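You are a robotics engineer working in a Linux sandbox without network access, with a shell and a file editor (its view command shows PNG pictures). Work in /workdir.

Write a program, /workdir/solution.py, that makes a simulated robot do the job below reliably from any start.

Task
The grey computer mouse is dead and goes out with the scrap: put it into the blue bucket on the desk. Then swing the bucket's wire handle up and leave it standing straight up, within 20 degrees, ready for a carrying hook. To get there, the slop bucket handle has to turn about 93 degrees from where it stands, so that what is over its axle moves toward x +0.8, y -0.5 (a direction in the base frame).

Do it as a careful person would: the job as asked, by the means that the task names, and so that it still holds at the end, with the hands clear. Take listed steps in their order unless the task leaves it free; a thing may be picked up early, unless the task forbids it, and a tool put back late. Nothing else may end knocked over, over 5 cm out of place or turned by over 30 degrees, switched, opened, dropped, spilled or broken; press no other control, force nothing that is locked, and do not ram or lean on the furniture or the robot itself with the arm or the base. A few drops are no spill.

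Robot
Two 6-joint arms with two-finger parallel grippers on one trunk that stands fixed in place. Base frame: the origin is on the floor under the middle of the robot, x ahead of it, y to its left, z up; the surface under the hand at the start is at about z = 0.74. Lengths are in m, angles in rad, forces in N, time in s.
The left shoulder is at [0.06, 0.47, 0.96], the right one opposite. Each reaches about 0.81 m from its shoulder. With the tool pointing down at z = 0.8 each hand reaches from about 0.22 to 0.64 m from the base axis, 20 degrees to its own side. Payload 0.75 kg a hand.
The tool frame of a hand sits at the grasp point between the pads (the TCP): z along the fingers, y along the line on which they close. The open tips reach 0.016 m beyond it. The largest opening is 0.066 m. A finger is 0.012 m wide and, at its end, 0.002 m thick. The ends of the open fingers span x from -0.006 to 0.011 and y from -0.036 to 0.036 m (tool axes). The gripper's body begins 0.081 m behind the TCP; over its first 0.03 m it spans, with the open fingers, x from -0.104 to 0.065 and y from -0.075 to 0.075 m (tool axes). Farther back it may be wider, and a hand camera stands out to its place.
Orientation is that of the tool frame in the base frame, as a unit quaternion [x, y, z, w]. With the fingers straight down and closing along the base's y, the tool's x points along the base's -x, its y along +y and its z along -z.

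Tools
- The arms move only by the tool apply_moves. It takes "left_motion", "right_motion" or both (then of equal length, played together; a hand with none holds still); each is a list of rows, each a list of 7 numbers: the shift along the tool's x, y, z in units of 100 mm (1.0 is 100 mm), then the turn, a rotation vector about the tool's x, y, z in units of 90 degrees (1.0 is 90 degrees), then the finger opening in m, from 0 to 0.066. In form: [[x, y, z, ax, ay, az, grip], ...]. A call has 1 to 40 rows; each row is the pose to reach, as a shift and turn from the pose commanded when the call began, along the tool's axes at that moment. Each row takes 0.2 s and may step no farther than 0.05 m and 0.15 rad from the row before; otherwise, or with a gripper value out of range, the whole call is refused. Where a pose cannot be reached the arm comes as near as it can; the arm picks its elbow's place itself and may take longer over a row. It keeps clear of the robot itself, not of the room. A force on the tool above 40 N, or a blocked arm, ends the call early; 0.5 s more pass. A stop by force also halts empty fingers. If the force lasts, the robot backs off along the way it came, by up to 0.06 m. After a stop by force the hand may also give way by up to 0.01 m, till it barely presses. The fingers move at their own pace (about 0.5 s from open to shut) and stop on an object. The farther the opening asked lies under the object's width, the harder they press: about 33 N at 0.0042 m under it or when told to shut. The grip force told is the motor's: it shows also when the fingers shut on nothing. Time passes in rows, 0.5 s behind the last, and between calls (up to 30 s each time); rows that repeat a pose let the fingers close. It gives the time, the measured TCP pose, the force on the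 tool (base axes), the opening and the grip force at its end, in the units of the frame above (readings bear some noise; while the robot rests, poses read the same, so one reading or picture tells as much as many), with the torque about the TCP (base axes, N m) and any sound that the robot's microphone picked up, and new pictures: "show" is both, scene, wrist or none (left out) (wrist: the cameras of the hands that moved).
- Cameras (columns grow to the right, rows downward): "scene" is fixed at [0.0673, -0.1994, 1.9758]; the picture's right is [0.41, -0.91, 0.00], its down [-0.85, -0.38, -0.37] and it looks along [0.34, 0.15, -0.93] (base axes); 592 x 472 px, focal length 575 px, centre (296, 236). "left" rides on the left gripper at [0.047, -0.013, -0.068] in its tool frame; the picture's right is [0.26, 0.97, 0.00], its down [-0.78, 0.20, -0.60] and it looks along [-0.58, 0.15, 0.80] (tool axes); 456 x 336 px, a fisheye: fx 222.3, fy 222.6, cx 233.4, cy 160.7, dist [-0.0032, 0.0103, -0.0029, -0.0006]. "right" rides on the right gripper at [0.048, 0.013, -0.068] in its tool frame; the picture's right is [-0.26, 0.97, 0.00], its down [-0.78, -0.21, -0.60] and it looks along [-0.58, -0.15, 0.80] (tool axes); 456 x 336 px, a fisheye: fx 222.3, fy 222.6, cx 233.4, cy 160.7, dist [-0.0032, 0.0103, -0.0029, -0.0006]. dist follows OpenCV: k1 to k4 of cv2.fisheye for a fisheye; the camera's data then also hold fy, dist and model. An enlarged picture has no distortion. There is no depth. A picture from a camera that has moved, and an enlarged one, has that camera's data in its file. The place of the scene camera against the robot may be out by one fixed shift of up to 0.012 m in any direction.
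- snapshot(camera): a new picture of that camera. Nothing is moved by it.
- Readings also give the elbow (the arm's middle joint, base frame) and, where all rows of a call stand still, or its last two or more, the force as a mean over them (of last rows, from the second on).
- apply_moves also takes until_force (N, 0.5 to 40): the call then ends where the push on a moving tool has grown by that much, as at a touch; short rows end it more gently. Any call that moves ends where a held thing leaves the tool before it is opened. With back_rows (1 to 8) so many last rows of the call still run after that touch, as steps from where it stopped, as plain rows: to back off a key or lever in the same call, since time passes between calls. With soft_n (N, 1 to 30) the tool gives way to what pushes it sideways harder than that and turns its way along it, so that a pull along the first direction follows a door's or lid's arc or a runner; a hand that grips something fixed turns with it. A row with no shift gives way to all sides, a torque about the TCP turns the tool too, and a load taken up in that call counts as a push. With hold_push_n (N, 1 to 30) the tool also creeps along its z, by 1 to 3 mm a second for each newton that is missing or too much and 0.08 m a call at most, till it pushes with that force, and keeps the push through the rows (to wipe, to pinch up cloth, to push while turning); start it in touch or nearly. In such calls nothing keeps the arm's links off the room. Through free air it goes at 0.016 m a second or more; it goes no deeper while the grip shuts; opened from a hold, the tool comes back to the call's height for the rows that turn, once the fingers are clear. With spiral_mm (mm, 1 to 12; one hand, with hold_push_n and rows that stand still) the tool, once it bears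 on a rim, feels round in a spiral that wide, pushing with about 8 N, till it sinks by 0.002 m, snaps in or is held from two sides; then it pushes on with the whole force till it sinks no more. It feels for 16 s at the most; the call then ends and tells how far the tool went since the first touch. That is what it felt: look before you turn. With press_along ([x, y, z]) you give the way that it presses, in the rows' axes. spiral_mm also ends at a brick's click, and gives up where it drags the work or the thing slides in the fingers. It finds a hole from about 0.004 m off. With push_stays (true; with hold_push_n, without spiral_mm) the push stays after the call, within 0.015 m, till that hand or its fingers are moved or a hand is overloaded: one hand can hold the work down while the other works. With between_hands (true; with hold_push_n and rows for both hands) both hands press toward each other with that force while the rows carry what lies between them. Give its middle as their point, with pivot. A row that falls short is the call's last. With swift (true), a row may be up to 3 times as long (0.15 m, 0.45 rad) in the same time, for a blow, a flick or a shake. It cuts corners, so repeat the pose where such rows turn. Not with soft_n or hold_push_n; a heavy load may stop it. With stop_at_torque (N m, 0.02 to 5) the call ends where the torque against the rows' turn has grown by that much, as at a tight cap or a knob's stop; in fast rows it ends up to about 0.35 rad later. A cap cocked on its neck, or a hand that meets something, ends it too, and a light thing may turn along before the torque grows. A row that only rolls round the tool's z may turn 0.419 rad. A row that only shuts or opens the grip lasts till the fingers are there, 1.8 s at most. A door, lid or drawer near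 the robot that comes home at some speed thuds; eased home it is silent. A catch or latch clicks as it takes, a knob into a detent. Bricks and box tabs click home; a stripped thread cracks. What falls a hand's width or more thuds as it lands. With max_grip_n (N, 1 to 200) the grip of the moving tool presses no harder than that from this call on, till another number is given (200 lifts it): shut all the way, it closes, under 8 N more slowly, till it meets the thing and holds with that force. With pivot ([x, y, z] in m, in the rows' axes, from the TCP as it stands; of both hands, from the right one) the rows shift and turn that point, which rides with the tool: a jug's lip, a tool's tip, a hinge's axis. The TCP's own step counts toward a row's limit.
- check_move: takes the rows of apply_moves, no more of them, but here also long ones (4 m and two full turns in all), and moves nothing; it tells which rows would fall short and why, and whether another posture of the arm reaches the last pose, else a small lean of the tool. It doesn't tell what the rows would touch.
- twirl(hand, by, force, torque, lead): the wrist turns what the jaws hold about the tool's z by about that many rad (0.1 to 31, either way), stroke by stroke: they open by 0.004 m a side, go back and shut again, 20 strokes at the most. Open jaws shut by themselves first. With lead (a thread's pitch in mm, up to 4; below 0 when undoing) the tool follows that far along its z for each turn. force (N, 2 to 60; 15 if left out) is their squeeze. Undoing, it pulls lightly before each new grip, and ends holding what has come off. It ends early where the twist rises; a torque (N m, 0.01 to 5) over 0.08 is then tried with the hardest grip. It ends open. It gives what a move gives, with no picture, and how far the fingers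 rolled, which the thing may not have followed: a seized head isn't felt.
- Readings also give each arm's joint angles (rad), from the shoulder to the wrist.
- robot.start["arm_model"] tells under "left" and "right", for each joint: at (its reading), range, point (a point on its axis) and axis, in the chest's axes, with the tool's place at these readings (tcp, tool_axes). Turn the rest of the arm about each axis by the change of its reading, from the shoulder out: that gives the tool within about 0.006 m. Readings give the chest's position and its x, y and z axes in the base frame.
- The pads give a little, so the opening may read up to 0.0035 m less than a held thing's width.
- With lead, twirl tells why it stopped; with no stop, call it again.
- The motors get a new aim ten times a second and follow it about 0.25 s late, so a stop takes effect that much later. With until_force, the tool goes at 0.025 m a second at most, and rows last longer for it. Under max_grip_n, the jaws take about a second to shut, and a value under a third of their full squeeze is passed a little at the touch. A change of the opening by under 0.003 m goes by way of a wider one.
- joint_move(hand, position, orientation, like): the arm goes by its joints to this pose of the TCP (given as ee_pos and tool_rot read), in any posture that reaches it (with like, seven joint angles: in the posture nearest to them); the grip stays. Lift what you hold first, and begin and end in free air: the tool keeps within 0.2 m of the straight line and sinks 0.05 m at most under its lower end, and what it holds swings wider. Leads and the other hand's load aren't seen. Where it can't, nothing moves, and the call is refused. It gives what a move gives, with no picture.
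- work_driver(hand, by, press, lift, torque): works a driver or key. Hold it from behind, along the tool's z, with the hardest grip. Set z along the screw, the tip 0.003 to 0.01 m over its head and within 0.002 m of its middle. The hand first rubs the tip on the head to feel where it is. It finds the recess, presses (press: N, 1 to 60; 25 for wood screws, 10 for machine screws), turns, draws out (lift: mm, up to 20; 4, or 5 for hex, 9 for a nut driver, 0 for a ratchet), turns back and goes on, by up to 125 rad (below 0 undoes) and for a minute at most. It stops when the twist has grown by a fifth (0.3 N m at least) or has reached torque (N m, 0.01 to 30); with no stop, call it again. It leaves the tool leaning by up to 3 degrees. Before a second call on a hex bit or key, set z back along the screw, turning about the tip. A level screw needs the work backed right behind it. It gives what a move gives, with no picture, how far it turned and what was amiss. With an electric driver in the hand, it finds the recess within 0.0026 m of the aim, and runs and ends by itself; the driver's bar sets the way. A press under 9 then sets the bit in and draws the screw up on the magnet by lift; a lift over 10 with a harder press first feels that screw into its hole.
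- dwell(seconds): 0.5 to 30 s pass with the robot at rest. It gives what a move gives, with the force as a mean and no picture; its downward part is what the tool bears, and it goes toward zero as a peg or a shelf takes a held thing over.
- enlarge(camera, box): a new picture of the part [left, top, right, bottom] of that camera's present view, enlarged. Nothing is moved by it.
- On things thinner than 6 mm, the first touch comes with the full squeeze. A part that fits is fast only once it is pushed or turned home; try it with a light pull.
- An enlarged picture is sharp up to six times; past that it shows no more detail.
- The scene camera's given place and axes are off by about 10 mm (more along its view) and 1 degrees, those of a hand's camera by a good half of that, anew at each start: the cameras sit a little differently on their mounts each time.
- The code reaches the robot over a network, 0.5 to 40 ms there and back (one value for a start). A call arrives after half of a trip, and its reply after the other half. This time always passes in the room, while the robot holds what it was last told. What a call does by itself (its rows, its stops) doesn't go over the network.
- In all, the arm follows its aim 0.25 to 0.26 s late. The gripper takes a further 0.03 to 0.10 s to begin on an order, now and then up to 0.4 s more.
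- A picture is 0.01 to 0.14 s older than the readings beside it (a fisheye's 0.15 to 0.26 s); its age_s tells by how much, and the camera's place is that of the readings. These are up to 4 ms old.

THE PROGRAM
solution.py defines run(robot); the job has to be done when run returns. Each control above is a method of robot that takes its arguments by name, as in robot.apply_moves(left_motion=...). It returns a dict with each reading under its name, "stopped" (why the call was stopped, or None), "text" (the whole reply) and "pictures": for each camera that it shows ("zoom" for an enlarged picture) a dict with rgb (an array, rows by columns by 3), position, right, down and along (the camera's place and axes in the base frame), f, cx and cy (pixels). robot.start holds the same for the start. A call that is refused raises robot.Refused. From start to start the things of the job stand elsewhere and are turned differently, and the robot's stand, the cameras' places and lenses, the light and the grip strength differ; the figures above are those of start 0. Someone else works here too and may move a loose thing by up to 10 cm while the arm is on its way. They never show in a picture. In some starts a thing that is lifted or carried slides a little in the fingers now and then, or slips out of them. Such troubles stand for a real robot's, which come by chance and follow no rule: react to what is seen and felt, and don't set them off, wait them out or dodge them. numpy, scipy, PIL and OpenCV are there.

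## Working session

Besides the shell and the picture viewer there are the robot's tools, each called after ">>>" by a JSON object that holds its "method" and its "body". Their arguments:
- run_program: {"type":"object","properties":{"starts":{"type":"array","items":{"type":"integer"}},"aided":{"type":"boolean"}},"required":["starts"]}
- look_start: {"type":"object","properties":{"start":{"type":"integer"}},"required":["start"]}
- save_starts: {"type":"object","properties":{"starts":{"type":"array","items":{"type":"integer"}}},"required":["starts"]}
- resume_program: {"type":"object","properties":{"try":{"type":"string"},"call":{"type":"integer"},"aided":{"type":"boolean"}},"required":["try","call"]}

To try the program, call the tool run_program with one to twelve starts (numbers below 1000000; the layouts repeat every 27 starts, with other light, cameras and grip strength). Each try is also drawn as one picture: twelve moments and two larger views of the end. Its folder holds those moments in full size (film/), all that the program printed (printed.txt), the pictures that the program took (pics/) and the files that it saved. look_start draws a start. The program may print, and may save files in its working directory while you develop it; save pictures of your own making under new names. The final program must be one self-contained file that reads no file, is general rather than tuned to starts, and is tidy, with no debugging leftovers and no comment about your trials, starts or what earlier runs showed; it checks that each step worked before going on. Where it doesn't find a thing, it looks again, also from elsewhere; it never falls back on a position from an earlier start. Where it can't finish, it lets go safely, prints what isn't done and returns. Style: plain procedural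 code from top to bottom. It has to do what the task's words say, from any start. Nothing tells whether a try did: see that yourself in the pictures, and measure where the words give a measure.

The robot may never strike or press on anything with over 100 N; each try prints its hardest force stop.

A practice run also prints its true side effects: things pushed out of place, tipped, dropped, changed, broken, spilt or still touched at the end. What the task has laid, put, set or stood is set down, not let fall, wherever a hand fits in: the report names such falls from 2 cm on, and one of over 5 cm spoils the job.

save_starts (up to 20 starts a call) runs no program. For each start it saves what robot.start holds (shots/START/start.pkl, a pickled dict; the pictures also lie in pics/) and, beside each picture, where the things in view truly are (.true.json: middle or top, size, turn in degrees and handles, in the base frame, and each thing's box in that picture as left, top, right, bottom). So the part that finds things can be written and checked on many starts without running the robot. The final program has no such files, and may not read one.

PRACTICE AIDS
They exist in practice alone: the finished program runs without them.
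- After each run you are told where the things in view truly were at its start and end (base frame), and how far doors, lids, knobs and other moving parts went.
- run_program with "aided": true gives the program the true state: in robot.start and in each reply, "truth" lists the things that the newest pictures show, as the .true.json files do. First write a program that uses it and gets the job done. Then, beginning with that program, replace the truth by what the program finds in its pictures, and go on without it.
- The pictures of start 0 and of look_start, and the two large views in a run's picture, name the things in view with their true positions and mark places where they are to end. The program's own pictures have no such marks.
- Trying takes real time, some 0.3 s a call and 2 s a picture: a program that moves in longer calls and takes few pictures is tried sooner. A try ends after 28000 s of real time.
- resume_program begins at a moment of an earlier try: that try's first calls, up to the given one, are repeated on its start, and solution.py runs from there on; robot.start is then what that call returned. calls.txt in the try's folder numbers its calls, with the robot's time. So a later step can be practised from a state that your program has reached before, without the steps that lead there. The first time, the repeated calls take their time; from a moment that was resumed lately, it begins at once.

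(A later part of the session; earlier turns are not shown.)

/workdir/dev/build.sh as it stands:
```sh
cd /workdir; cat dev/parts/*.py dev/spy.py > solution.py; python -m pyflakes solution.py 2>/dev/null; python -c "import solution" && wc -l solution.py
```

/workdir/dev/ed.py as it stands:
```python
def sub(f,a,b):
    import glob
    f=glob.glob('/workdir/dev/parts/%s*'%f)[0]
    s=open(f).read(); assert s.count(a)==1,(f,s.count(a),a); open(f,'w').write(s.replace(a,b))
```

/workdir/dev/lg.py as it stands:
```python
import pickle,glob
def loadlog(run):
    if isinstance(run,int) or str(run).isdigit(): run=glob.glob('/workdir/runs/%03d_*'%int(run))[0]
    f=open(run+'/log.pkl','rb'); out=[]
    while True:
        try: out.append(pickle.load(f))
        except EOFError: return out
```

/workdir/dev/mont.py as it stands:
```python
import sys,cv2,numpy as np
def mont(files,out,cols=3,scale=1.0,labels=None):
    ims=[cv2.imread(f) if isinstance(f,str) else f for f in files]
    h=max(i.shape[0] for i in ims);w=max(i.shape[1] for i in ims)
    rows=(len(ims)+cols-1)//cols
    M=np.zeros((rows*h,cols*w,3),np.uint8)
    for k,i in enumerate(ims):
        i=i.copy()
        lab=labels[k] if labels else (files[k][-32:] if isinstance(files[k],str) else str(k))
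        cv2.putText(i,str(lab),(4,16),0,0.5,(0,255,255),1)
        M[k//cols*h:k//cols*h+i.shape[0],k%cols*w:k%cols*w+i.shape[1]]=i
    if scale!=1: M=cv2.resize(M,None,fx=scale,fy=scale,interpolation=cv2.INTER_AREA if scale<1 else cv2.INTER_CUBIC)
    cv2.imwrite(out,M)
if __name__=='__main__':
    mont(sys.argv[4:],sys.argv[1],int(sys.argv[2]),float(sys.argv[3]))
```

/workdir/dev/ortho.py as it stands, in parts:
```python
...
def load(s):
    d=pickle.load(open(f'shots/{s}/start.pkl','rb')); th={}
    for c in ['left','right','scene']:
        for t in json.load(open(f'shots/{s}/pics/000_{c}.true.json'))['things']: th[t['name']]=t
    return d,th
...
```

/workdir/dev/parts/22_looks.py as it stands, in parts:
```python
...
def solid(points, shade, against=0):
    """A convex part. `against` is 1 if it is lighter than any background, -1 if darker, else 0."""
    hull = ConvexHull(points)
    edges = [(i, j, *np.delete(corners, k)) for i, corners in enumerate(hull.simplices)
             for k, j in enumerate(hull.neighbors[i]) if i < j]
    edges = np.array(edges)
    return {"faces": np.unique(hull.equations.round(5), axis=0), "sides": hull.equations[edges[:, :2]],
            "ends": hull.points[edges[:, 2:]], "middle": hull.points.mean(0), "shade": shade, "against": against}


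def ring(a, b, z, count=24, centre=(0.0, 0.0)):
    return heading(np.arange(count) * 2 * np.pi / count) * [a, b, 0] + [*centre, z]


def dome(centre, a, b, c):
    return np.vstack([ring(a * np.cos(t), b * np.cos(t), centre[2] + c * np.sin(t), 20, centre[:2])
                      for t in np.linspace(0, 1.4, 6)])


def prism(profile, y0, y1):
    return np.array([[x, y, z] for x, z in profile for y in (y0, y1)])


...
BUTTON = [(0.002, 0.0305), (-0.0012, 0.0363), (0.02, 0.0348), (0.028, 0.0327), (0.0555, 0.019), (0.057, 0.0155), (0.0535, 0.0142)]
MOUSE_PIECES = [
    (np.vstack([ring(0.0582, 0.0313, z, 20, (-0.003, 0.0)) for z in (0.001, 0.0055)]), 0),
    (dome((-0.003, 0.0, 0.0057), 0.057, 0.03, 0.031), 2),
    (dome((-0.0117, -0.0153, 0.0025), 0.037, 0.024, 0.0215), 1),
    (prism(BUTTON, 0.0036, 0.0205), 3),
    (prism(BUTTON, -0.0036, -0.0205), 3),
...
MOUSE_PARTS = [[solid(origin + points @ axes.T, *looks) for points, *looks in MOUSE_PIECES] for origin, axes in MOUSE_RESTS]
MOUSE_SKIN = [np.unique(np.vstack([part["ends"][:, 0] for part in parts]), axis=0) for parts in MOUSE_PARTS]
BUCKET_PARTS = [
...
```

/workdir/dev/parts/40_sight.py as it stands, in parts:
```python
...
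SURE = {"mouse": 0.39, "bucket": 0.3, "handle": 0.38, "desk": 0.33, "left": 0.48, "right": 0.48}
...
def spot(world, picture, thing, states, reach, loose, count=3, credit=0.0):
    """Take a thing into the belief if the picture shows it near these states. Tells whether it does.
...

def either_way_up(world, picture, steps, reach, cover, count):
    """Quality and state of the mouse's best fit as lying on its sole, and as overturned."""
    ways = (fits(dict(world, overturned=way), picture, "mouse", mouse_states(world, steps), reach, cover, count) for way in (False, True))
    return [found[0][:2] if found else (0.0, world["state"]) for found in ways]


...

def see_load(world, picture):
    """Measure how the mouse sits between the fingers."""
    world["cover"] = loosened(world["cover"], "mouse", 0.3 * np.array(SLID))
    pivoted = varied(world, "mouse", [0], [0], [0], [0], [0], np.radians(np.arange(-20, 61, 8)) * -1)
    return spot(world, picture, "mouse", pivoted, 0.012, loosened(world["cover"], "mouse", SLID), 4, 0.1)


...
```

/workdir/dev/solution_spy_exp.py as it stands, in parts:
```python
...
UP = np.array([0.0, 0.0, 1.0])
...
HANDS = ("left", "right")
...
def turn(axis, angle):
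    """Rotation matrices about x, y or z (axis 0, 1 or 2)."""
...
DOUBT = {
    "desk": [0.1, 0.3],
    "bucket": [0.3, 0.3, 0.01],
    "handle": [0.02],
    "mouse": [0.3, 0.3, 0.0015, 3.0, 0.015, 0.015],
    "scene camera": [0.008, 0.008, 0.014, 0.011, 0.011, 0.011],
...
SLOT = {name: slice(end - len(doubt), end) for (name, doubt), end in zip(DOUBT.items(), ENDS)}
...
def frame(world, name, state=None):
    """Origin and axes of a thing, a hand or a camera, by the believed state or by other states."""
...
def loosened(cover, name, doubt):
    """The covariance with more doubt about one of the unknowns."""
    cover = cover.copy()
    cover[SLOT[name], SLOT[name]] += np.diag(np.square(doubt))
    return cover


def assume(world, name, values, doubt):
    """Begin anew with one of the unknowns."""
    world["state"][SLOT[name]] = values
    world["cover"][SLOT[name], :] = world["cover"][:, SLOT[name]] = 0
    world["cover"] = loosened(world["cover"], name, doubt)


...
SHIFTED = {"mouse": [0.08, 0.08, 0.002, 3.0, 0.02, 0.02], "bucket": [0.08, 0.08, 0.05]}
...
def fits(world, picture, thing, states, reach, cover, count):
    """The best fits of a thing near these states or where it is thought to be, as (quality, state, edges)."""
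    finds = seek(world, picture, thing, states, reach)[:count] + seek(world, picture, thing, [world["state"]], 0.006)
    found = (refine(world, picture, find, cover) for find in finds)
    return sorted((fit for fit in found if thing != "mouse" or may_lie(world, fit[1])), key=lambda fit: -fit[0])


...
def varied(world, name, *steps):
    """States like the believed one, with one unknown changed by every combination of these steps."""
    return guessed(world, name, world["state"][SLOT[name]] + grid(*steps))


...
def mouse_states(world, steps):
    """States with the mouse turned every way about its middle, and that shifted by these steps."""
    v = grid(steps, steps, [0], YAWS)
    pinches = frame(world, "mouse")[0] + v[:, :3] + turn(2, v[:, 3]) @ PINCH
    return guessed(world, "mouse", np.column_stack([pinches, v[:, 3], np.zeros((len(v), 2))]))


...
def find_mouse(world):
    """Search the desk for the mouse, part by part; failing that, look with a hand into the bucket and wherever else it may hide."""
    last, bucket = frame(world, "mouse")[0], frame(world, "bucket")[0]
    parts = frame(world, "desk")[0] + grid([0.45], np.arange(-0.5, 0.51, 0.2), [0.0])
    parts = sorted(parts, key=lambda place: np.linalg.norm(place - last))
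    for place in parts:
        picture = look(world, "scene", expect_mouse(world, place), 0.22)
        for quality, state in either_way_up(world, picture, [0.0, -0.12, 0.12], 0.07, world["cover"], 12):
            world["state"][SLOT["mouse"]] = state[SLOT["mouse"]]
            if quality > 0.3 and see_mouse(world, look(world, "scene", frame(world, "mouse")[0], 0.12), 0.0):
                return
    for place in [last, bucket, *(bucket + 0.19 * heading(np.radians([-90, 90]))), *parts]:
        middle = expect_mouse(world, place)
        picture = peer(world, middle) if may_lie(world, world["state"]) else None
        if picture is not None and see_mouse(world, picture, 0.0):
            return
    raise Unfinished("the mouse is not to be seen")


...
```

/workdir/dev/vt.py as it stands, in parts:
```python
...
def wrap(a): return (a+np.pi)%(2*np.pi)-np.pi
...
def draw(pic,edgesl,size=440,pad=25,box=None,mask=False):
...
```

View /workdir/dev/m1.png

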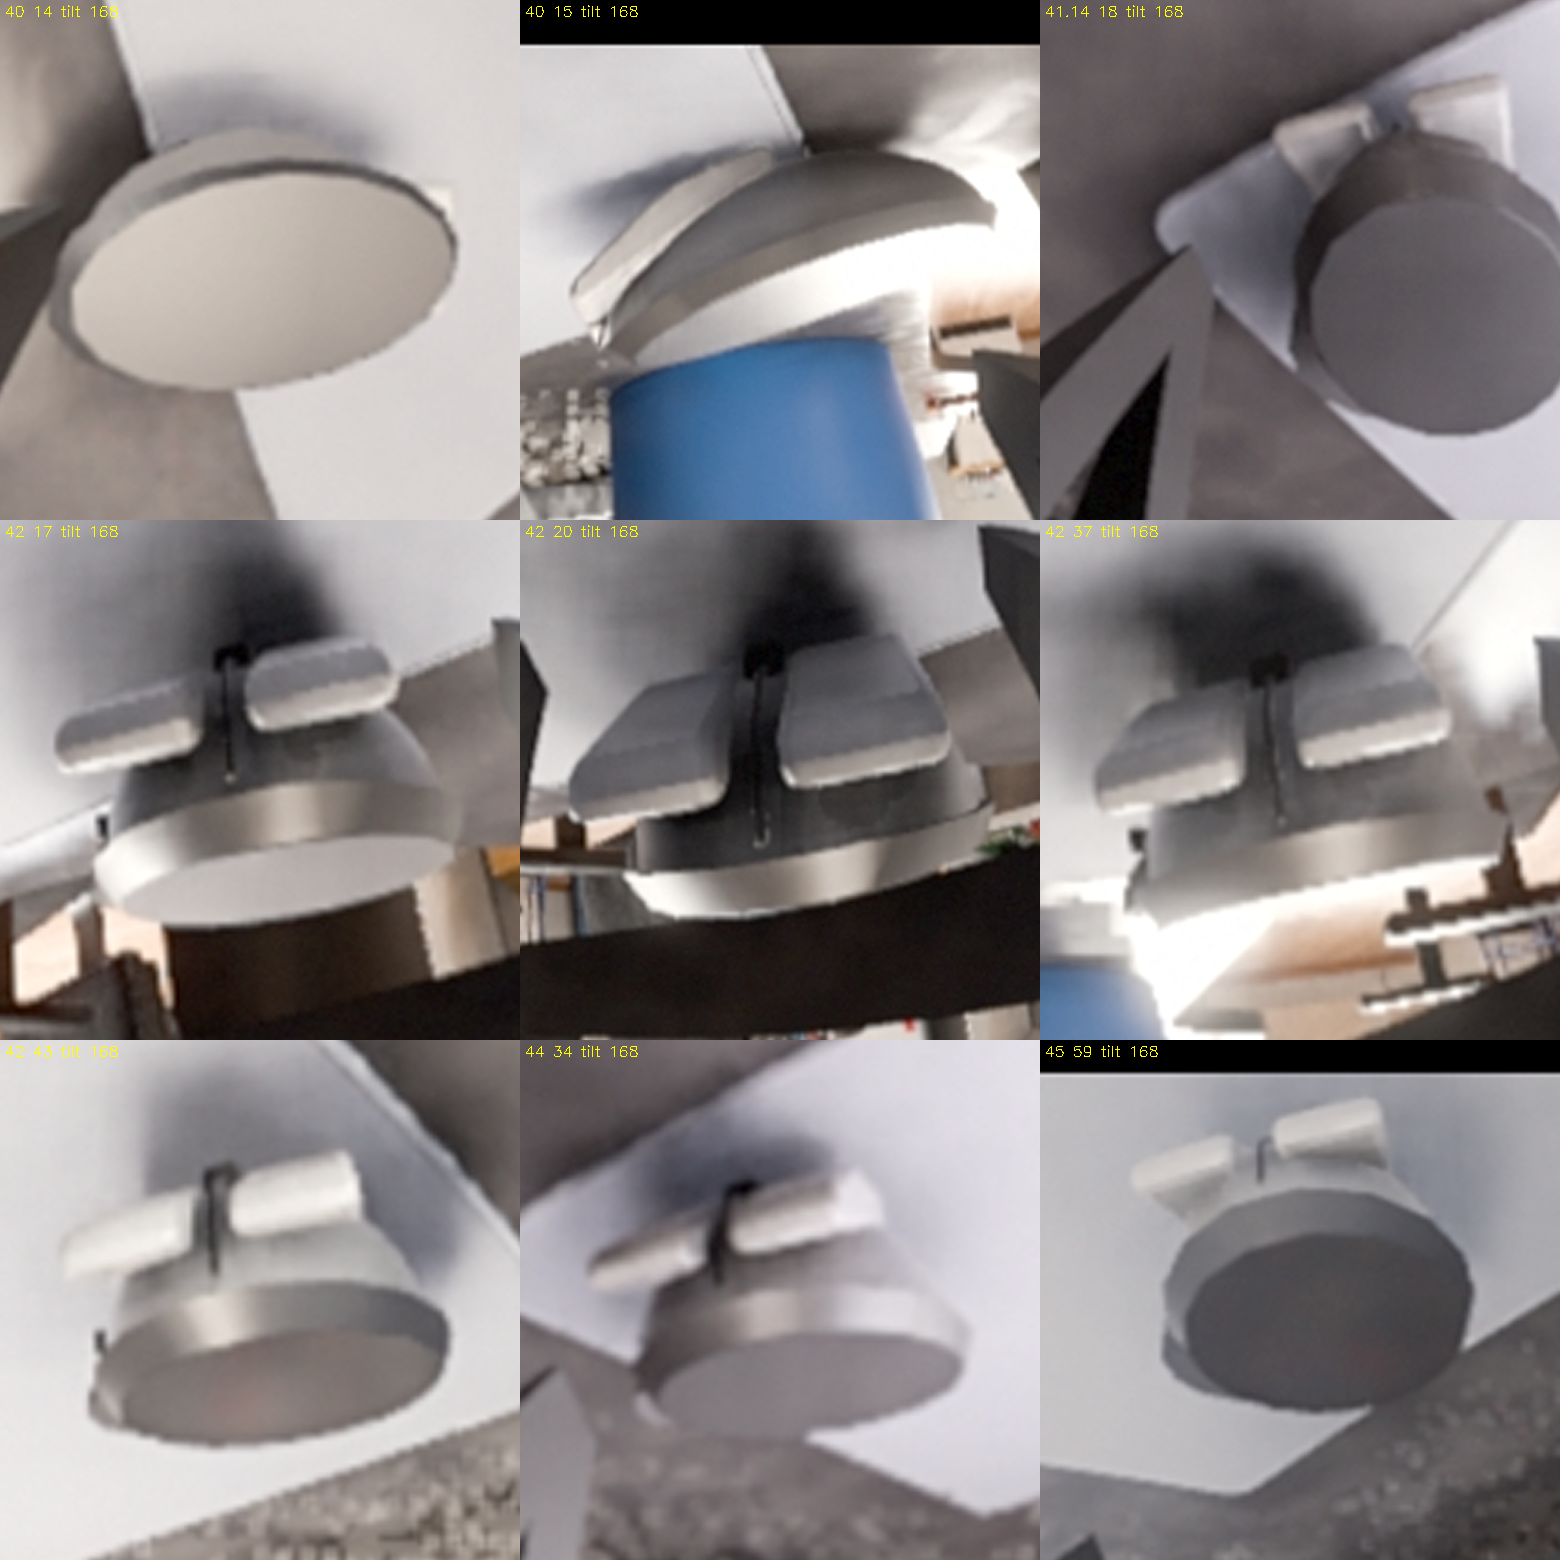

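```bash
cd /workdir && cat > dev/t29.py <<'EOF'
exec(open('dev/vt.py').read())
import warnings; warnings.simplefilter('ignore')
D=[d for d in pickle.load(open('dev/backset.pkl','rb')) if d[0] in ('40','42','44','45') and (d[0],d[1]) not in (('45',27),('45',66))]
def model(a=.0545,b=.0293,z=0.0,pitch=-.21,h=.0387,bs=2.8,x=-.003):
    sole=ring(a,b,z,20,(x,0.0))
    P=[(np.vstack([sole-0.0001*UP,sole-0.0003*UP]),2.4),(np.vstack([sole,ring(0.0582,0.0313,0.0055,20,(-.003,0))]),2.2)]+[(p[0],s,*p[2:]) for p,s in zip(MOUSE_PIECES[1:],(2,2,bs,bs,0))]
    R=turn(1,pitch)@turn(0,np.pi)
    return [solid(np.array([-.008,0,h])+p@R.T,*l) for p,*l in P]
def search(w,pic):
    loose=loosened(w['cover'],'mouse',SHIFTED['mouse'])
    return fits(w,pic,'mouse',varied(w,'mouse',[0,-.02,.02],[0,-.02,.02],[0],[0,-.15,.15],[0],[0]),0.03,loose,6)
if __name__=='__main__':
  for bs in (2.8,3):
    MOUSE_PARTS[1]=model(bs=bs); ims=[];lab=[]
    for run,k,w,pic,t in D:
        loose=loosened(w['cover'],'mouse',SHIFTED['mouse'])
        f=fits(w,pic,'mouse',mouse_states(w,[0.0]),0.05,loose,4); g=search(w,pic)
        dy=lambda x: np.degrees(wrap(x[1][SLOT['mouse']][3]-np.radians(t['yaw']-90)))
        print(bs,run,k,' '.join('%.2f(%d)'%(x[0],dy(x)) for x in f[:3]),'|',' '.join('%.2f(%d)'%(x[0],dy(x)) for x in g[:3]))
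        h,wd=pic['rgb'].shape[:2]
        ims.append(draw(pic,[g[0][2]],size=400)); lab.append('%s %d %.2f'%(run,k,g[0][0]))
    if bs<3: mont(ims[::2],'dev/m1.png',4,1,lab[::2])
EOF
time python dev/t29.py
```

```text
2.8 40 8 0.54(3) 0.54(3) 0.46(9) | 0.54(3) 0.54(3) 0.54(3)
2.8 40 14 0.65(0) 0.64(0) 0.36(-7) | 0.65(0) 0.64(0) 0.64(0)
2.8 40 15 0.60(6) 0.60(6) 0.60(6) | 0.60(6) 0.60(6) 0.60(6)
2.8 42 14 0.50(1) 0.29(179) 0.23(-177) | 0.50(1) 0.50(1) 0.50(1)
2.8 42 17 0.57(0) 0.21(-176) 0.21(-177) | 0.57(0) 0.57(0) 0.22(-4)
2.8 42 20 0.64(0) 0.64(0) 0.36(-9) | 0.64(0) 0.64(0) 0.56(3)
2.8 42 34 0.52(0) 0.23(141) 0.22(-163) | 0.52(0) 0.52(0) 0.50(0)
2.8 42 37 0.44(0) 0.43(0) 0.33(-62) | 0.44(0) 0.43(0) 0.42(0)
2.8 42 40 0.63(1) 0.63(1) 0.31(-43) | 0.64(0) 0.63(1) 0.63(1)
2.8 42 43 0.64(0) 0.64(0) 0.58(0) | 0.64(0) 0.64(0) 0.63(0)
2.8 42 56 0.61(1) 0.60(1) 0.30(179) | 0.61(1) 0.61(1) 0.60(1)
2.8 44 19 0.21(-169) 0.21(-168) 0.19(-159) | 0.49(3) 0.49(3) 0.48(3)
2.8 44 34 0.52(2) 0.22(21) 0.19(-167) | 0.52(2) 0.52(2) 0.51(2)
2.8 44 49 0.51(2) 0.19(-10) 0.18(-17) | 0.51(2) 0.51(2) 0.50(2)
2.8 44 64 0.51(2) 0.17(-11) 0.11(77) | 0.50(2) 0.50(2) 0.49(2)
2.8 44 79 0.50(3) 0.16(-14) 0.13(7) | 0.49(3) 0.49(3) 0.48(3)
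2.8 44 94 0.49(4) 0.17(-14) 0.12(87) | 0.50(3) 0.50(3) 0.47(3)
2.8 44 109 0.46(4) 0.14(-16) 0.14(2) | 0.47(3) 0.43(4) 0.43(4)
2.8 44 124 0.47(3) 0.17(-12) 0.13(2) | 0.47(3) 0.47(3) 0.40(4)
2.8 45 20 0.37(74) 0.37(72) 0.30(96) | 0.54(1) 0.54(1) 0.54(1)
2.8 45 43 0.37(80) 0.36(80) 0.29(-49) | 0.26(-12) 0.25(4) 0.25(-12)
2.8 45 59 0.35(81) 0.34(80) 0.25(-52) | 0.26(25) 0.26(-14) 0.25(-13)
2.8 45 82 0.36(78) 0.36(79) 0.24(71) | 0.26(-8) 0.26(-12) 0.25(1)
2.8 45 98 0.36(80) 0.34(81) 0.29(67) | 0.25(11) 0.24(-12) 0.22(18)
2.8 45 114 0.38(78) 0.34(79) 0.29(60) | 0.26(8) 0.25(25) 0.24(-10)
3 40 8 0.54(3) 0.54(3) 0.47(9) | 0.54(3) 0.54(3) 0.54(3)
3 40 14 0.65(0) 0.64(0) 0.36(-7) | 0.65(0) 0.64(0) 0.64(0)
3 40 15 0.61(6) 0.60(6) 0.60(6) | 0.60(6) 0.59(6) 0.59(6)
3 42 14 0.50(1) 0.29(179) 0.23(-177) | 0.50(1) 0.50(1) 0.50(1)
3 42 17 0.58(0) 0.21(-176) 0.21(-177) | 0.58(0) 0.58(0) 0.20(9)
3 42 20 0.62(0) 0.61(0) 0.38(-4) | 0.62(0) 0.62(0) 0.46(1)
3 42 34 0.52(0) 0.22(-163) 0.21(-172) | 0.52(0) 0.52(0) 0.50(0)
3 42 37 0.42(0) 0.42(0) 0.33(-62) | 0.42(0) 0.42(0) 0.41(0)
3 42 40 0.61(0) 0.61(0) 0.31(-43) | 0.61(0) 0.61(0) 0.61(0)
3 42 43 0.64(0) 0.64(0) 0.61(0) | 0.64(0) 0.64(0) 0.63(0)
3 42 56 0.61(1) 0.60(1) 0.30(179) | 0.61(1) 0.61(1) 0.60(1)
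3 44 19 0.21(-169) 0.21(-168) 0.18(-140) | 0.49(3) 0.49(3) 0.47(3)
3 44 34 0.52(2) 0.22(22) 0.19(-167) | 0.52(2) 0.52(2) 0.51(2)
3 44 49 0.51(2) 0.19(-10) 0.18(-17) | 0.51(2) 0.51(2) 0.50(2)
3 44 64 0.51(2) 0.19(-20) 0.17(-10) | 0.50(2) 0.50(2) 0.49(2)
3 44 79 0.50(3) 0.16(-14) 0.12(8) | 0.50(3) 0.50(3) 0.48(3)
3 44 94 0.50(3) 0.17(-14) 0.13(87) | 0.50(3) 0.50(3) 0.45(4)
3 44 109 0.48(3) 0.15(-17) 0.14(1) | 0.48(3) 0.47(3) 0.46(3)
3 44 124 0.47(3) 0.22(61) 0.17(-12) | 0.48(3) 0.47(3) 0.42(3)
3 45 20 0.41(8) 0.39(75) 0.38(74) | 0.54(1) 0.54(1) 0.54(1)
3 45 43 0.37(80) 0.35(80) 0.30(71) | 0.25(5) 0.24(-15) 0.24(8)
3 45 59 0.34(81) 0.34(81) 0.22(-2) | 0.27(8) 0.25(-14) 0.25(-14)
3 45 82 0.36(79) 0.35(79) 0.21(-1) | 0.27(-12) 0.24(-12) 0.23(2)
3 45 98 0.36(80) 0.34(81) 0.28(66) | 0.24(-5) 0.22(-20) 0.22(-11)
3 45 114 0.37(79) 0.34(79) 0.29(60) | 0.28(14) 0.24(-8) 0.23(-10)
real	0m52.204s
user	1m35.680s
sys	0m0.357s
```

```bash
cd /workdir && grep -v "dq \[" runs/045_*/trace.txt | head -42 | cut -c1-240
```

```text
   s1 scene desk ok [0.68, 0.68, 0.66, 0.38, 'n243/339'] [0.011 0.106] err [0.011 0.006] 0.3s
   s2 scene bucket ok [0.61, 0.61, 0.6, 'n148/148'] [ 0.469  0.129 -0.   ] err [ 0.004 -0.005  1.885] 0.2s
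   s3 scene bucket ok [0.6, 0.6, 0.6, 0.6, 'n147/147'] [ 0.467  0.128 -0.   ] err [ 0.002 -0.006  1.885] 0.3s
   s4 scene handle ok [0.65, 0.65, 'n113/125'] [-0.044] err [0.008] 0.1s
   s9 scene mouse ?? MISS [0.09, 0.09, 0.04, 0.01, 'n45/219'] [ 0.408  0.069  0.761 -1.067  0.002] err [-0.033  0.276 -0.001 -0.421 -2.93 ] 0.3s
   s14 scene mouse(BACK) ok [0.64, 0.64, 0.39, 0.37, 'n164/164'] [ 0.449 -0.196  0.761  2.49   0.003] err [ 0.008  0.011 -0.001  3.135 -2.929] 0.4s
   plan_pick right tilt 35 side -0.2 room 0.034 [ 0.413 -0.113] from [ 0.449 -0.196  2.49 ]
#15 83.3 move_mouse>pick>approach>travel>follow  r 18 [ 0.397 -0.214  0.89 ] F [-4 -6  2] w 0.0661 
   s15 scene bucket ok [0.63, 0.63, 0.63, 0.63, 'n162/162'] [ 0.471  0.133 -1.888] err [ 0.006 -0.001 -0.003] 0.2s
#18 86.3 move_mouse>pick>approach>travel>follow  r 6 [ 0.378 -0.146  0.832] F [ -7 -14   4] w 0.0661 
   s16 scene bucket ok [0.63, 0.63, 0.63, 0.63, 'n161/161'] [ 0.47   0.132 -1.888] err [ 0.005 -0.002 -0.003] 0.2s
   s17 scene mouse(BACK) ok [0.57, 0.57, 'n90/166'] [ 0.448 -0.196  0.761  2.492  0.004] err [ 0.007  0.011 -0.001  3.137 -2.928] 0.1s
   s18 right right ok [0.74, 0.73, 0.73, 0.73, 'n178/272'] [-0.004  0.007  0.003 -0.007 -0.    -0.004] 1.4s
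   s19 right bucket ?? MISS [] [ 0.47   0.132 -1.888] err [ 0.005 -0.002 -0.003] 0.0s
   s22 right mouse(BACK) ?? MISS [0.36, 0.33, 0.32, 0.28, 'n161/177'] [ 0.448 -0.196  0.761  2.492  0.004] err [ 0.007  0.011 -0.001  3.137 -2.928] 0.4s
   s23 right mouse(BACK) ok [0.47, 0.44, 0.43, 0.4, 'n199/199'] [ 0.498 -0.29   0.761  2.898  0.017] err [ 0.057 -0.083 -0.001 -2.739 -2.915] 4.1s
#27 99.1 move_mouse>pick>back_off><genexpr>>glide  r 4 [ 0.377 -0.142  0.831] F [ -6 -10   3] w 0.0661 
   plan_pick right tilt 40 side -0.1 room 0.034 [ 0.423 -0.092] from [ 0.498 -0.29   2.898]
#28 102.9 move_mouse>pick>approach>travel>follow  r 8 [ 0.42  -0.273  0.854] F [ 8 12 -8] w 0.0661 
   s24 scene bucket ok [0.64, 0.64, 0.63, 0.63, 'n161/161'] [ 0.471  0.131 -1.888] err [ 0.006 -0.003 -0.003] 0.2s
   s25 scene mouse(BACK) ?? MISS [0.08, 0.05, 'n41/183'] [ 0.498 -0.29   0.761  2.898  0.017] err [ 0.057 -0.083 -0.001 -2.739 -2.915] 0.1s
   s26 right bucket ?? MISS [] [ 0.471  0.131 -1.888] err [ 0.006 -0.003 -0.003] 0.0s
   s29 right mouse(BACK) ?? MISS [0.36, 0.34, 0.32, 0.27, 'n159/184'] [ 0.498 -0.29   0.761  2.898  0.017] err [ 0.057 -0.083 -0.001 -2.739 -2.915] 0.4s
   s30 right mouse(BACK) ?? MISS [0.38, 0.36, 0.33, 0.33, 'n144/185'] [ 0.498 -0.29   0.761  2.898  0.017] err [ 0.057 -0.083 -0.001 -2.739 -2.915] 4.0s
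#37 114.1 move_mouse>pick>back_off><genexpr>>glide  r 4 [ 0.42  -0.274  0.855] F [ 6 10 -6] w 0.0661 
   s31 scene bucket ok [0.66, 0.66, 0.65, 0.65, 'n156/156'] [ 0.47   0.131 -1.888] err [ 0.005 -0.003 -0.003] 0.2s
#40 120.1 survey>park>travel>follow  r 21 [ 0.224 -0.476  1.054] F [10  1  5] w 0.0661 
   s32 scene bucket ok [0.71, 0.7, 0.7, 0.7, 'n156/156'] [ 0.47   0.13  -1.888] err [ 0.005 -0.004 -0.003] 0.2s
   s33 scene handle ok [0.63, 0.63, 'n111/125'] [-0.048] err [0.004] 0.1s
   s38 scene mouse(BACK) ok [0.64, 0.64, 0.39, 0.36, 'n166/166'] [ 0.448 -0.197  0.761  2.49   0.002] err [ 0.007  0.01  -0.001  3.136 -2.93 ] 0.4s
   plan_pick right tilt 37 side -0.2 room 0.034 [ 0.413 -0.114] from [ 0.448 -0.197  2.49 ]
#47 134.7 move_mouse>pick>approach>travel>follow  r 18 [ 0.401 -0.222  0.912] F [ -8 -10   1] w 0.0661 
   s39 scene bucket ok [0.63, 0.63, 0.63, 0.63, 'n161/161'] [ 0.47   0.131 -1.885] err [ 0.005 -0.003 -0.   ] 0.2s
#50 137.7 move_mouse>pick>approach>travel>follow  r 6 [ 0.383 -0.15   0.854] F [ -7 -14   4] w 0.0661 
   s40 scene bucket ok [0.63, 0.63, 0.62, 0.62, 'n161/161'] [ 0.47   0.131 -1.885] err [ 0.005 -0.003 -0.   ] 0.2s
   s41 scene mouse(BACK) ok [0.5, 0.5, 'n86/166'] [ 0.448 -0.198  0.761  2.49   0.004] err [ 0.007  0.009 -0.001  3.136 -2.928] 0.1s
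   s42 right bucket ?? MISS [] [ 0.47   0.131 -1.885] err [ 0.005 -0.003 -0.   ] 0.0s
   s45 right mouse(BACK) ?? MISS [0.24, 0.23, 0.21, 0.2, 'n128/180'] [ 0.448 -0.198  0.761  2.49   0.004] err [ 0.007  0.009 -0.001  3.136 -2.928] 0.4s
   s46 right mouse(BACK) ?? MISS [0.37, 0.37, 0.36, 0.36, 'n180/180'] [ 0.448 -0.198  0.761  2.49   0.004] err [ 0.007  0.009 -0.001  3.136 -2.928] 4.0s
#59 148.9 move_mouse>pick>back_off><genexpr>>glide  r 4 [ 0.383 -0.148  0.855] F [-4 -9  4] w 0.0661 
   s47 scene bucket ok [0.65, 0.64, 0.64, 0.64, 'n157/157'] [ 0.47   0.131 -1.885] err [ 0.005 -0.003 -0.   ] 0.2s
#62 155.0 survey>park>travel>follow  r 21 [ 0.226 -0.477  1.054] F [11  2  6] w 0.0661 
```

View /workdir/dev/m1.png

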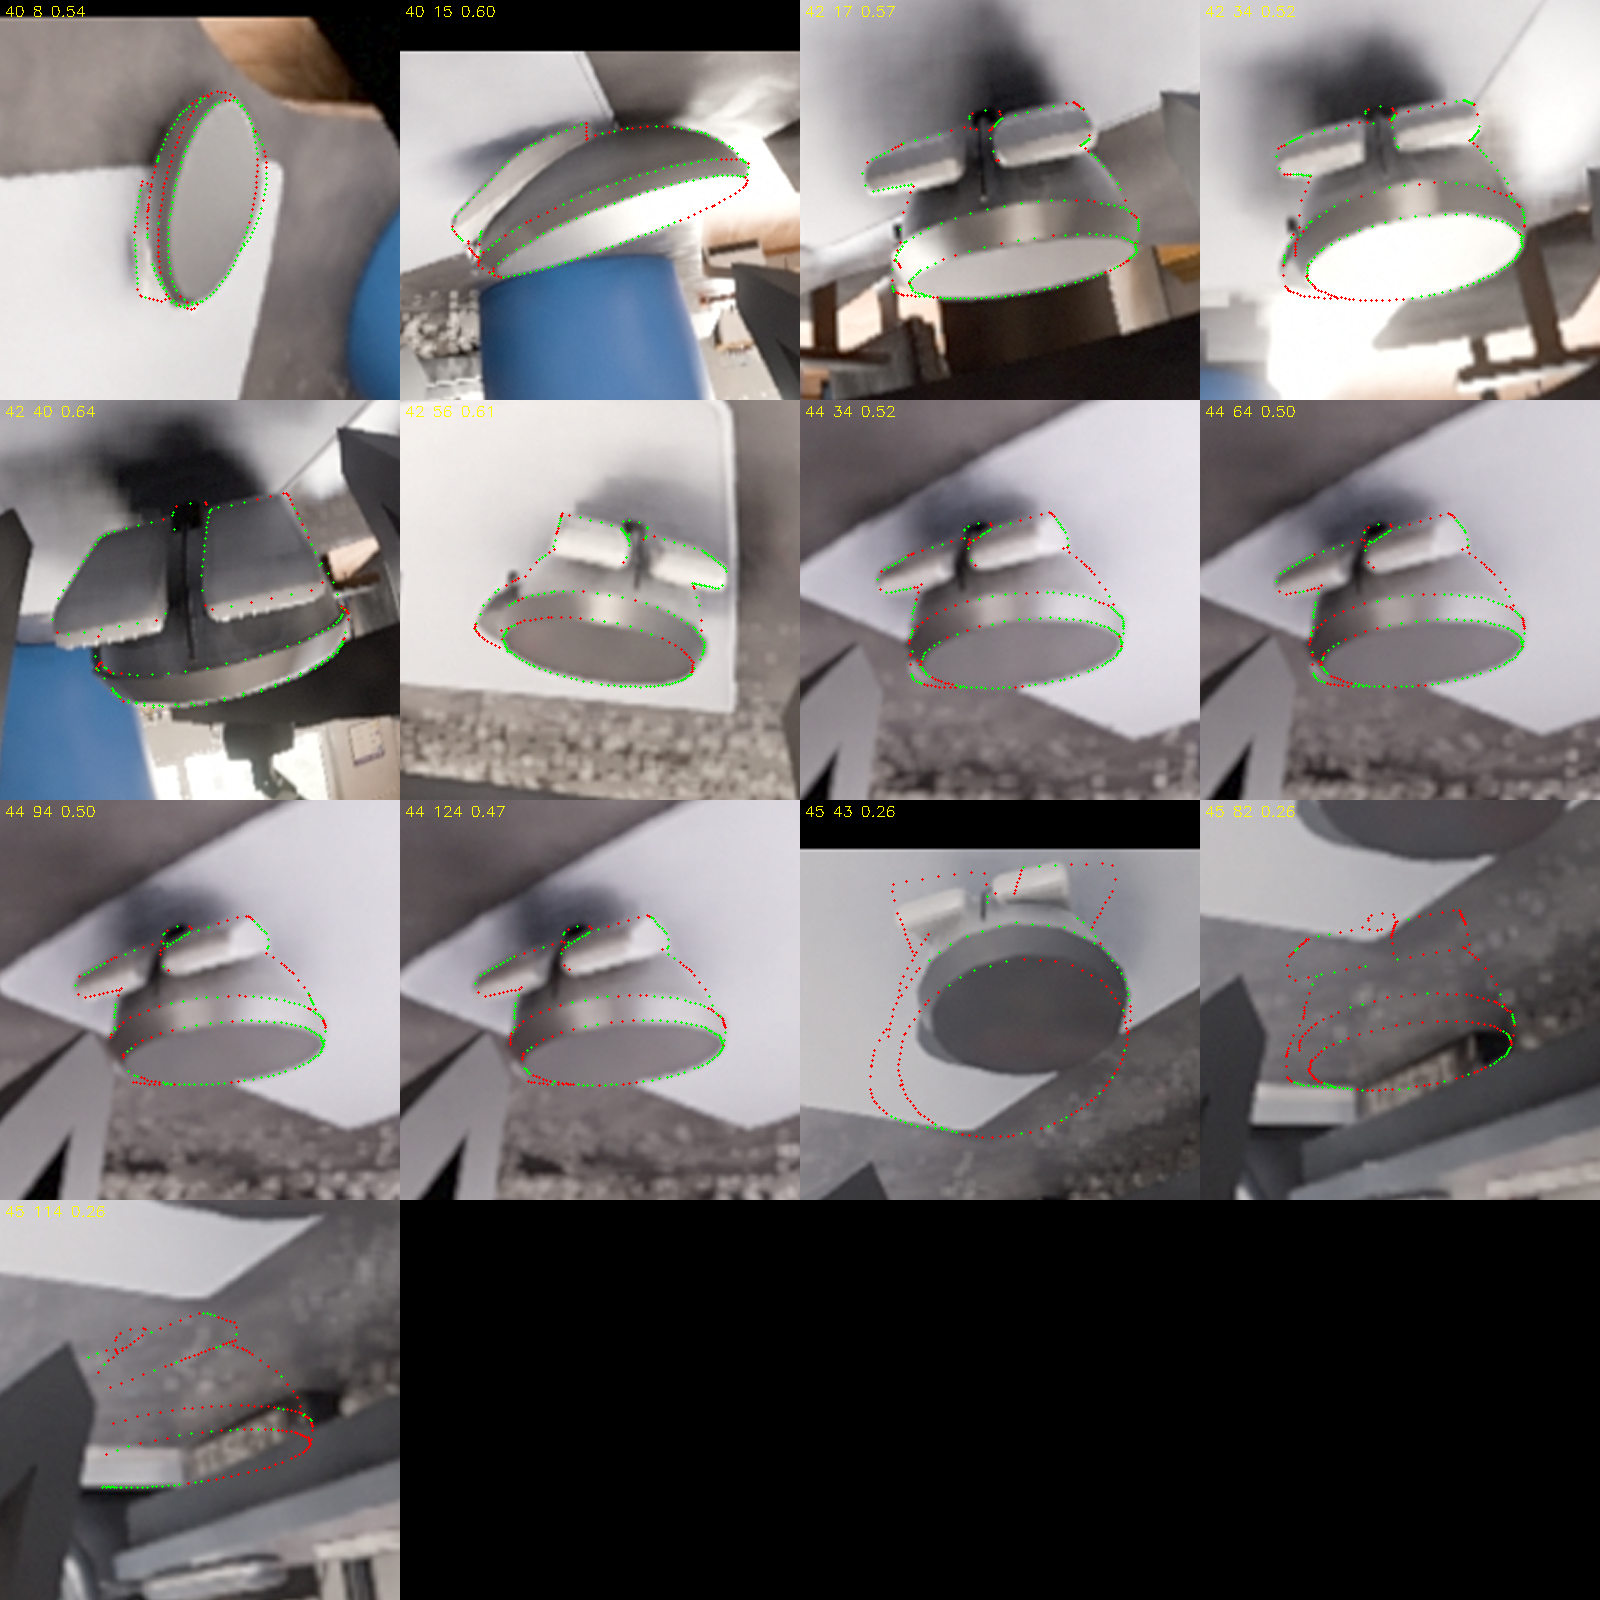

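```bash
cd /workdir && cat dev/t7.py; cat > dev/t30.py <<'EOF'
src=open('dev/t29.py').read(); exec(src[:src.index("if __name__")])
import copy
MOUSE_PARTS[1]=model(bs=3)
def pooled(w): return np.vstack([mouse_states(w,[0.0]),varied(w,'mouse',[0,-.02,.02],[0,-.02,.02],[0],[0,-.15,.15],[0],[0])])
for run,k,w,pic,t in D:
    dy=lambda x: np.degrees(wrap(x[1][SLOT['mouse']][3]-np.radians(t['yaw']-90)))
    out=[]
    for mode in ('asis','loosen','reset'):
        v=copy.deepcopy(w); h=pic['camera']
        if mode=='loosen': assume(v,h,v['state'][SLOT[h]].copy(),DOUBT[h])
        if mode=='reset': assume(v,h,0,DOUBT[h])
        f=fits(v,pic,'mouse',pooled(v),0.05,loosened(v['cover'],'mouse',SHIFTED['mouse']),6)
        out.append(' '.join('%.2f(%d)'%(x[0],dy(x)) for x in f[:2]))
    print(run,k,' | '.join(out))
EOF
time python dev/t30.py
```

```text
# mouse score regression: python dev/t7.py ["patch code"]
exec(open('dev/vt.py').read())
def patch(part,a,b):
    global SRC
    SRC[part]=SRC.get(part) or open(glob.glob('dev/parts/%s*'%part)[0]).read(); assert a in SRC[part],a; SRC[part]=SRC[part].replace(a,b); exec(SRC[part],globals())
SRC={}; import warnings; warnings.simplefilter('ignore')
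if len(sys.argv)>1: exec(sys.argv[1])
D=pickle.load(open('dev/mouseset.pkl','rb')); T=[];F=[]
for s in D:
    w=s['world']; t=s['truth']; bt=bf=None
    for q,state,e in fits(w,s['pic'],'mouse',s['states'],s['reach'],s['cover'],4):
        o,a=frame(w,'mouse',state); c=o+a@[0,-.0045,.019]; dy=wrap(np.arctan2(a[1,0],a[0,0])-np.radians(t['yaw']+90))*(t['tilt']<12); d=np.linalg.norm(c-t['centre'])
        rec=(q,s['run'],s['k'],s['pic']['camera'][0]+('H' if w['holder'] else ''),len(e['at'])/max(1,e['whole']),d,dy)
        if d<.035 and abs(dy)<.15: bt=bt or rec
        elif d>.045 or abs(dy)>.3: bf=bf or rec
    if bt: T.append(bt)
    if bf and (not bt or bf[0]>bt[0]): F.append(bf)
T.sort(); F.sort(reverse=True); fmt=lambda r:'%.2f %s s%d %s v%.2f d%.2f y%.1f'%r
print('true n',len(T),np.percentile([t[0] for t in T],[0,2,5,10,25,50]).round(2),'yaw err',np.sqrt(np.mean([t[6]**2 for t in T])).round(4),'| false n',len(F),np.percentile([t[0] for t in F],[100,95,90,75,50]).round(2))
print('  T',' | '.join(map(fmt,T[:4]))); print('  F',' | '.join(map(fmt,F[:4])))
40 8 0.54(3) 0.54(3) | 0.54(3) 0.54(3) | 0.54(3) 0.54(3)
40 14 0.65(0) 0.65(0) | 0.65(0) 0.65(0) | 0.65(0) 0.65(0)
40 15 0.60(6) 0.60(6) | 0.60(5) 0.60(6) | 0.60(6) 0.60(6)
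42 14 0.50(1) 0.29(179) | 0.50(1) 0.28(178) | 0.50(2) 0.28(-179)
42 17 0.58(0) 0.58(0) | 0.58(0) 0.58(0) | 0.58(2) 0.58(2)
42 20 0.62(0) 0.62(0) | 0.62(0) 0.62(0) | 0.62(2) 0.62(2)
42 34 0.52(0) 0.52(0) | 0.52(0) 0.52(0) | 0.52(2) 0.52(2)
42 37 0.42(0) 0.42(0) | 0.62(0) 0.62(0) | 0.62(1) 0.61(1)
42 40 0.61(0) 0.61(0) | 0.61(0) 0.61(0) | 0.61(3) 0.61(3)
42 43 0.64(0) 0.64(0) | 0.63(0) 0.63(0) | 0.63(2) 0.63(2)
42 56 0.61(1) 0.61(1) | 0.62(0) 0.62(0) | 0.62(0) 0.62(0)
44 19 0.49(3) 0.49(3) | 0.49(3) 0.49(3) | 0.49(5) 0.48(5)
44 34 0.52(2) 0.52(2) | 0.53(2) 0.52(2) | 0.53(3) 0.52(3)
44 49 0.51(2) 0.51(2) | 0.51(3) 0.51(3) | 0.51(3) 0.50(3)
44 64 0.50(2) 0.50(2) | 0.51(2) 0.51(2) | 0.52(3) 0.51(3)
44 79 0.50(3) 0.50(3) | 0.51(3) 0.51(3) | 0.52(3) 0.51(3)
44 94 0.50(3) 0.49(3) | 0.52(3) 0.52(3) | 0.53(3) 0.52(3)
44 109 0.48(3) 0.48(3) | 0.51(3) 0.50(3) | 0.52(3) 0.51(3)
44 124 0.48(3) 0.47(3) | 0.51(2) 0.51(2) | 0.52(3) 0.51(3)
45 20 0.54(1) 0.54(1) | 0.54(1) 0.54(1) | 0.54(1) 0.54(1)
45 43 0.37(80) 0.35(80) | 0.60(1) 0.58(1) | 0.58(1) 0.58(1)
45 59 0.34(81) 0.34(81) | 0.60(1) 0.59(1) | 0.59(1) 0.59(1)
45 82 0.23(-12) 0.20(-8) | 0.60(2) 0.60(2) | 0.59(1) 0.59(1)
45 98 0.36(80) 0.34(81) | 0.58(1) 0.57(1) | 0.56(1) 0.56(1)
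45 114 0.34(79) 0.21(-6) | 0.58(1) 0.57(1) | 0.56(1) 0.56(1)
real	0m56.481s
user	1m32.759s
sys	0m0.343s
```

```bash
cd /workdir && python - <<'EOF'
exec(open('dev/ed.py').read())
s=open('dev/parts/22_looks.py').read()
a=s.index('MOUSE_PIECES = ['); b=s.index('MOUSE_SKIN =')
sub('22',s[a:b],'''MOUSE_SOLE, MOUSE_WAIST = ring(0.0545, 0.0293, 0.0, 20, (-0.003, 0.0)), ring(0.0582, 0.0313, 0.0055, 20, (-0.003, 0.0))
MOUSE_SHELL = [
    (dome((-0.003, 0.0, 0.0057), 0.057, 0.03, 0.031), 2),
    (dome((-0.0117, -0.0153, 0.0025), 0.037, 0.024, 0.0215), 1),
    (prism(BUTTON, 0.0036, 0.0205), 3),
    (prism(BUTTON, -0.0036, -0.0205), 3),
    (prism(ring(0.006, 0.006, 0, 10, (0.0265, 0.0298))[:, :2], -0.0032, 0.0032), 0, -1),
]
MOUSE_BELLY = [(np.vstack([MOUSE_SOLE, MOUSE_WAIST]), 1.5), (np.vstack([MOUSE_SOLE - 0.0001 * UP, MOUSE_SOLE - 0.0003 * UP]), 1.8)]
# The mouse in its level frame: resting on its sole, and overturned, when it rests with its nose raised.
MOUSE_PARTS = [
    [solid(*piece) for piece in [(np.vstack([MOUSE_WAIST - 0.0045 * UP, MOUSE_WAIST]), 0), *MOUSE_SHELL]],
    [solid(points @ turn(0, np.pi) @ turn(1, 0.21) + [-0.008, 0.0, 0.0387], *looks) for points, *looks in MOUSE_BELLY + MOUSE_SHELL],
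]
''')
sub('22','''"""A convex part. `against` is 1 if it is lighter than any background, -1 if darker, else 0."""''',
'''"""A convex part. Where two shades differ by less than 1, either may look the lighter.

    `against` is 1 if the part is lighter than any background, -1 if darker, else 0."""''')
s=open('dev/parts/40_sight.py').read()
a=s.index('def either_way_up'); b=s.index('def see_load')
sub('40',s[a:b],'''def either_way_up(world, picture, states, reach, cover, count):
    """Quality and state of the mouse's best fit as lying on its sole, and as overturned."""
    ways = (fits(dict(world, overturned=way), picture, "mouse", states, reach, cover, count) for way in (False, True))
    return [found[0][:2] if found else (0.0, world["state"]) for found in ways]


def see_mouse(world, picture, credit=0.1):
    """Find the mouse near where it is thought to lie, however it is turned. That it has fallen on its back has to be plain."""
    camera, steps = picture["camera"], [0.0, -0.02, 0.02]
    loose = loosened(world["cover"], "mouse", SHIFTED["mouse"])
    near = np.vstack([mouse_states(world, [0.0]), varied(world, "mouse", steps, steps, [0], [0], [0], [0])])
    (on_sole, _), (on_back, _) = either_way_up(world, picture, near, 0.05, loose, 6)
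    on_back -= 0.1 * (not world["overturned"])
    if max(on_sole, on_back) > SURE["mouse"]:
        world["overturned"] = bool(on_back > on_sole)
    seen = spot(world, picture, "mouse", near, 0.05, loose, 6, credit)
    if not seen and camera in HANDS and not world["overturned"]:
        seen = spot(world, picture, "mouse", mouse_states(world, [0.0, -0.045, 0.045, -0.09, 0.09]), 0.05, loose, 20, credit)
    if not seen and camera in HANDS:
        assume(world, camera, world["state"][SLOT[camera]], DOUBT[camera])    # the arm may not be where it is thought to be
    world["mouse seen"] = seen
    return seen


''')
sub('45','either_way_up(world, picture, [0.0, -0.12, 0.12], 0.07,','either_way_up(world, picture, mouse_states(world, [0.0, -0.12, 0.12]), 0.07,')
EOF
cat > dev/t31.py <<'EOF'
# whole see_mouse decision on stored pictures: python dev/t31.py PART(0/1)
import os; os.environ['OMP_NUM_THREADS']=os.environ['OPENBLAS_NUM_THREADS']='1'
exec(open('dev/vt.py').read()); cv2.setNumThreads(1)
import warnings; warnings.simplefilter('ignore')
part=int(sys.argv[1])
items=[d for d in pickle.load(open('dev/backset.pkl','rb')) if d[0] in ('40','42','44','45')] if part==0 else []
items+=pickle.load(open('dev/lying%d.pkl'%part,'rb'))
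out=[]
for run,k,w,pic,t in items:
    steps=[0,-.02,.02]; w['overturned']=False
    loose=loosened(w['cover'],'mouse',SHIFTED['mouse'])
    near=np.vstack([mouse_states(w,[0.0]),varied(w,'mouse',steps,steps,[0],[0],[0],[0])])
    def rec(q,state,back=0):
        o,a=frame(w,'mouse',state); c=o+a@[0,-.0045,.019]
        return q,np.linalg.norm(c-t['centre']),wrap(np.arctan2(a[1,0],a[0,0])-np.radians(t['yaw']+90+180*back))
    s,b=either_way_up(w,pic,near,0.05,loose,6)
    old=fits(w,pic,'mouse',mouse_states(w,[0.0]),0.05,loose,4)
    out.append((run,k,pic['camera'],t['tilt'],rec(*s),rec(*b,1),rec(*(old[0][:2] if old else (0,w['state'])))))
pickle.dump(out,open('dev/side%d.pkl'%part,'wb'))
EOF
python - <<'EOF'
import pickle
D=pickle.load(open('/workdir/dev/mouseset.pkl','rb'))
I=[(s['run'],s['k'],s['world'],s['pic'],s['truth']) for s in D if not s['world']['holder'] and s['truth']['tilt']<90]
print(len(I))
for p in (0,1): pickle.dump(I[p::2],open('/workdir/dev/lying%d.pkl'%p,'wb'))
EOF
df -h /workdir | tail -1
(python dev/t31.py 0 & python dev/t31.py 1; wait); echo done
```

```text
1126
/dev/vda        252G   13G   69G  16% /
Still running in the background as job /tmp/bash_jobs.1000/9f3c15006da7 (pid 12552).
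```

```bash
cd /workdir && cat /tmp/bash_jobs.1000/9f3c15006da7/stderr | tail -5; cat > dev/t32.py <<'EOF'
import pickle,glob,numpy as np
O=sum((pickle.load(open(f,'rb')) for f in sorted(glob.glob('dev/side*.pkl'))),[])
print(len(O))
print('back',' '.join('%.2f/%.2f'%(o[5][0],o[4][0]) for o in O if o[3]>90))
U=[o for o in O if o[3]<90]
F=sorted([o for o in U if o[5][0]>o[4][0]],key=lambda o:-o[5][0])
print('false back',len(F),' | '.join('%s s%d %s %.2f/%.2f d%.2f'%(o[0],o[1],o[2][0],o[5][0],o[4][0],o[5][1]) for o in F[:12]))
right=lambda r,t: r[1]<.04 and (abs(r[2])<.2 or t>12)
for name,i in (('new',4),('old',6)):
    print(name,'right&sure',sum(right(o[i],o[3]) and o[i][0]>.39 for o in U),'right>.29',sum(right(o[i],o[3]) and o[i][0]>.29 for o in U),'wrong&sure',[(o[0],o[1],o[2][0],*np.round(o[i],2).tolist()) for o in U if not right(o[i],o[3]) and o[i][0]>.39])
EOF
python dev/t32.py
```

```text
1153
back 0.55/0.32 0.63/0.40 0.61/0.29 0.51/0.22 0.59/0.20 0.62/0.25 0.52/0.21 0.44/0.19 0.60/0.24 0.65/0.24 0.60/0.26 0.49/0.24 0.54/0.16 0.53/0.19 0.52/0.18 0.50/0.18 0.51/0.18 0.49/0.20 0.48/0.19 0.54/0.25 0.32/0.30 0.36/0.19 0.33/0.18 0.31/0.33 0.36/0.18 0.35/0.21 0.38/0.20
false back 26 22.17 s61 l 0.47/0.46 d0.03 | 26.87 s33 l 0.42/0.40 d0.07 | 21.17 s30 s 0.37/0.19 d0.21 | 21.13 s144 s 0.36/0.26 d0.66 | 21.13 s34 s 0.35/0.23 d0.66 | 22.9 s10 s 0.29/0.27 d0.31 | 21.13 s43 l 0.29/0.20 d0.25 | 21.13 s98 l 0.28/0.18 d0.49 | 21.16 s58 l 0.28/0.21 d0.82 | 22.9 s23 r 0.27/0.25 d0.31 | 21.13 s127 l 0.27/0.16 d0.49 | 21.13 s154 l 0.26/0.15 d0.50
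new right&sure 1075 right>.29 1080 wrong&sure [('25.75', 9, 's', 0.58, 0.05, 0.02), ('26.82', 9, 's', 0.62, 0.04, -0.0), ('36.82', 9, 's', 0.62, 0.04, -0.0)]
old right&sure 1072 right>.29 1078 wrong&sure [('25.75', 9, 's', 0.57, 0.05, 0.02), ('26.82', 9, 's', 0.62, 0.04, -0.0), ('36.82', 9, 's', 0.62, 0.04, -0.0)]
```

```bash
cd /workdir && bash dev/build.sh
```

```text
1791 solution.py
```

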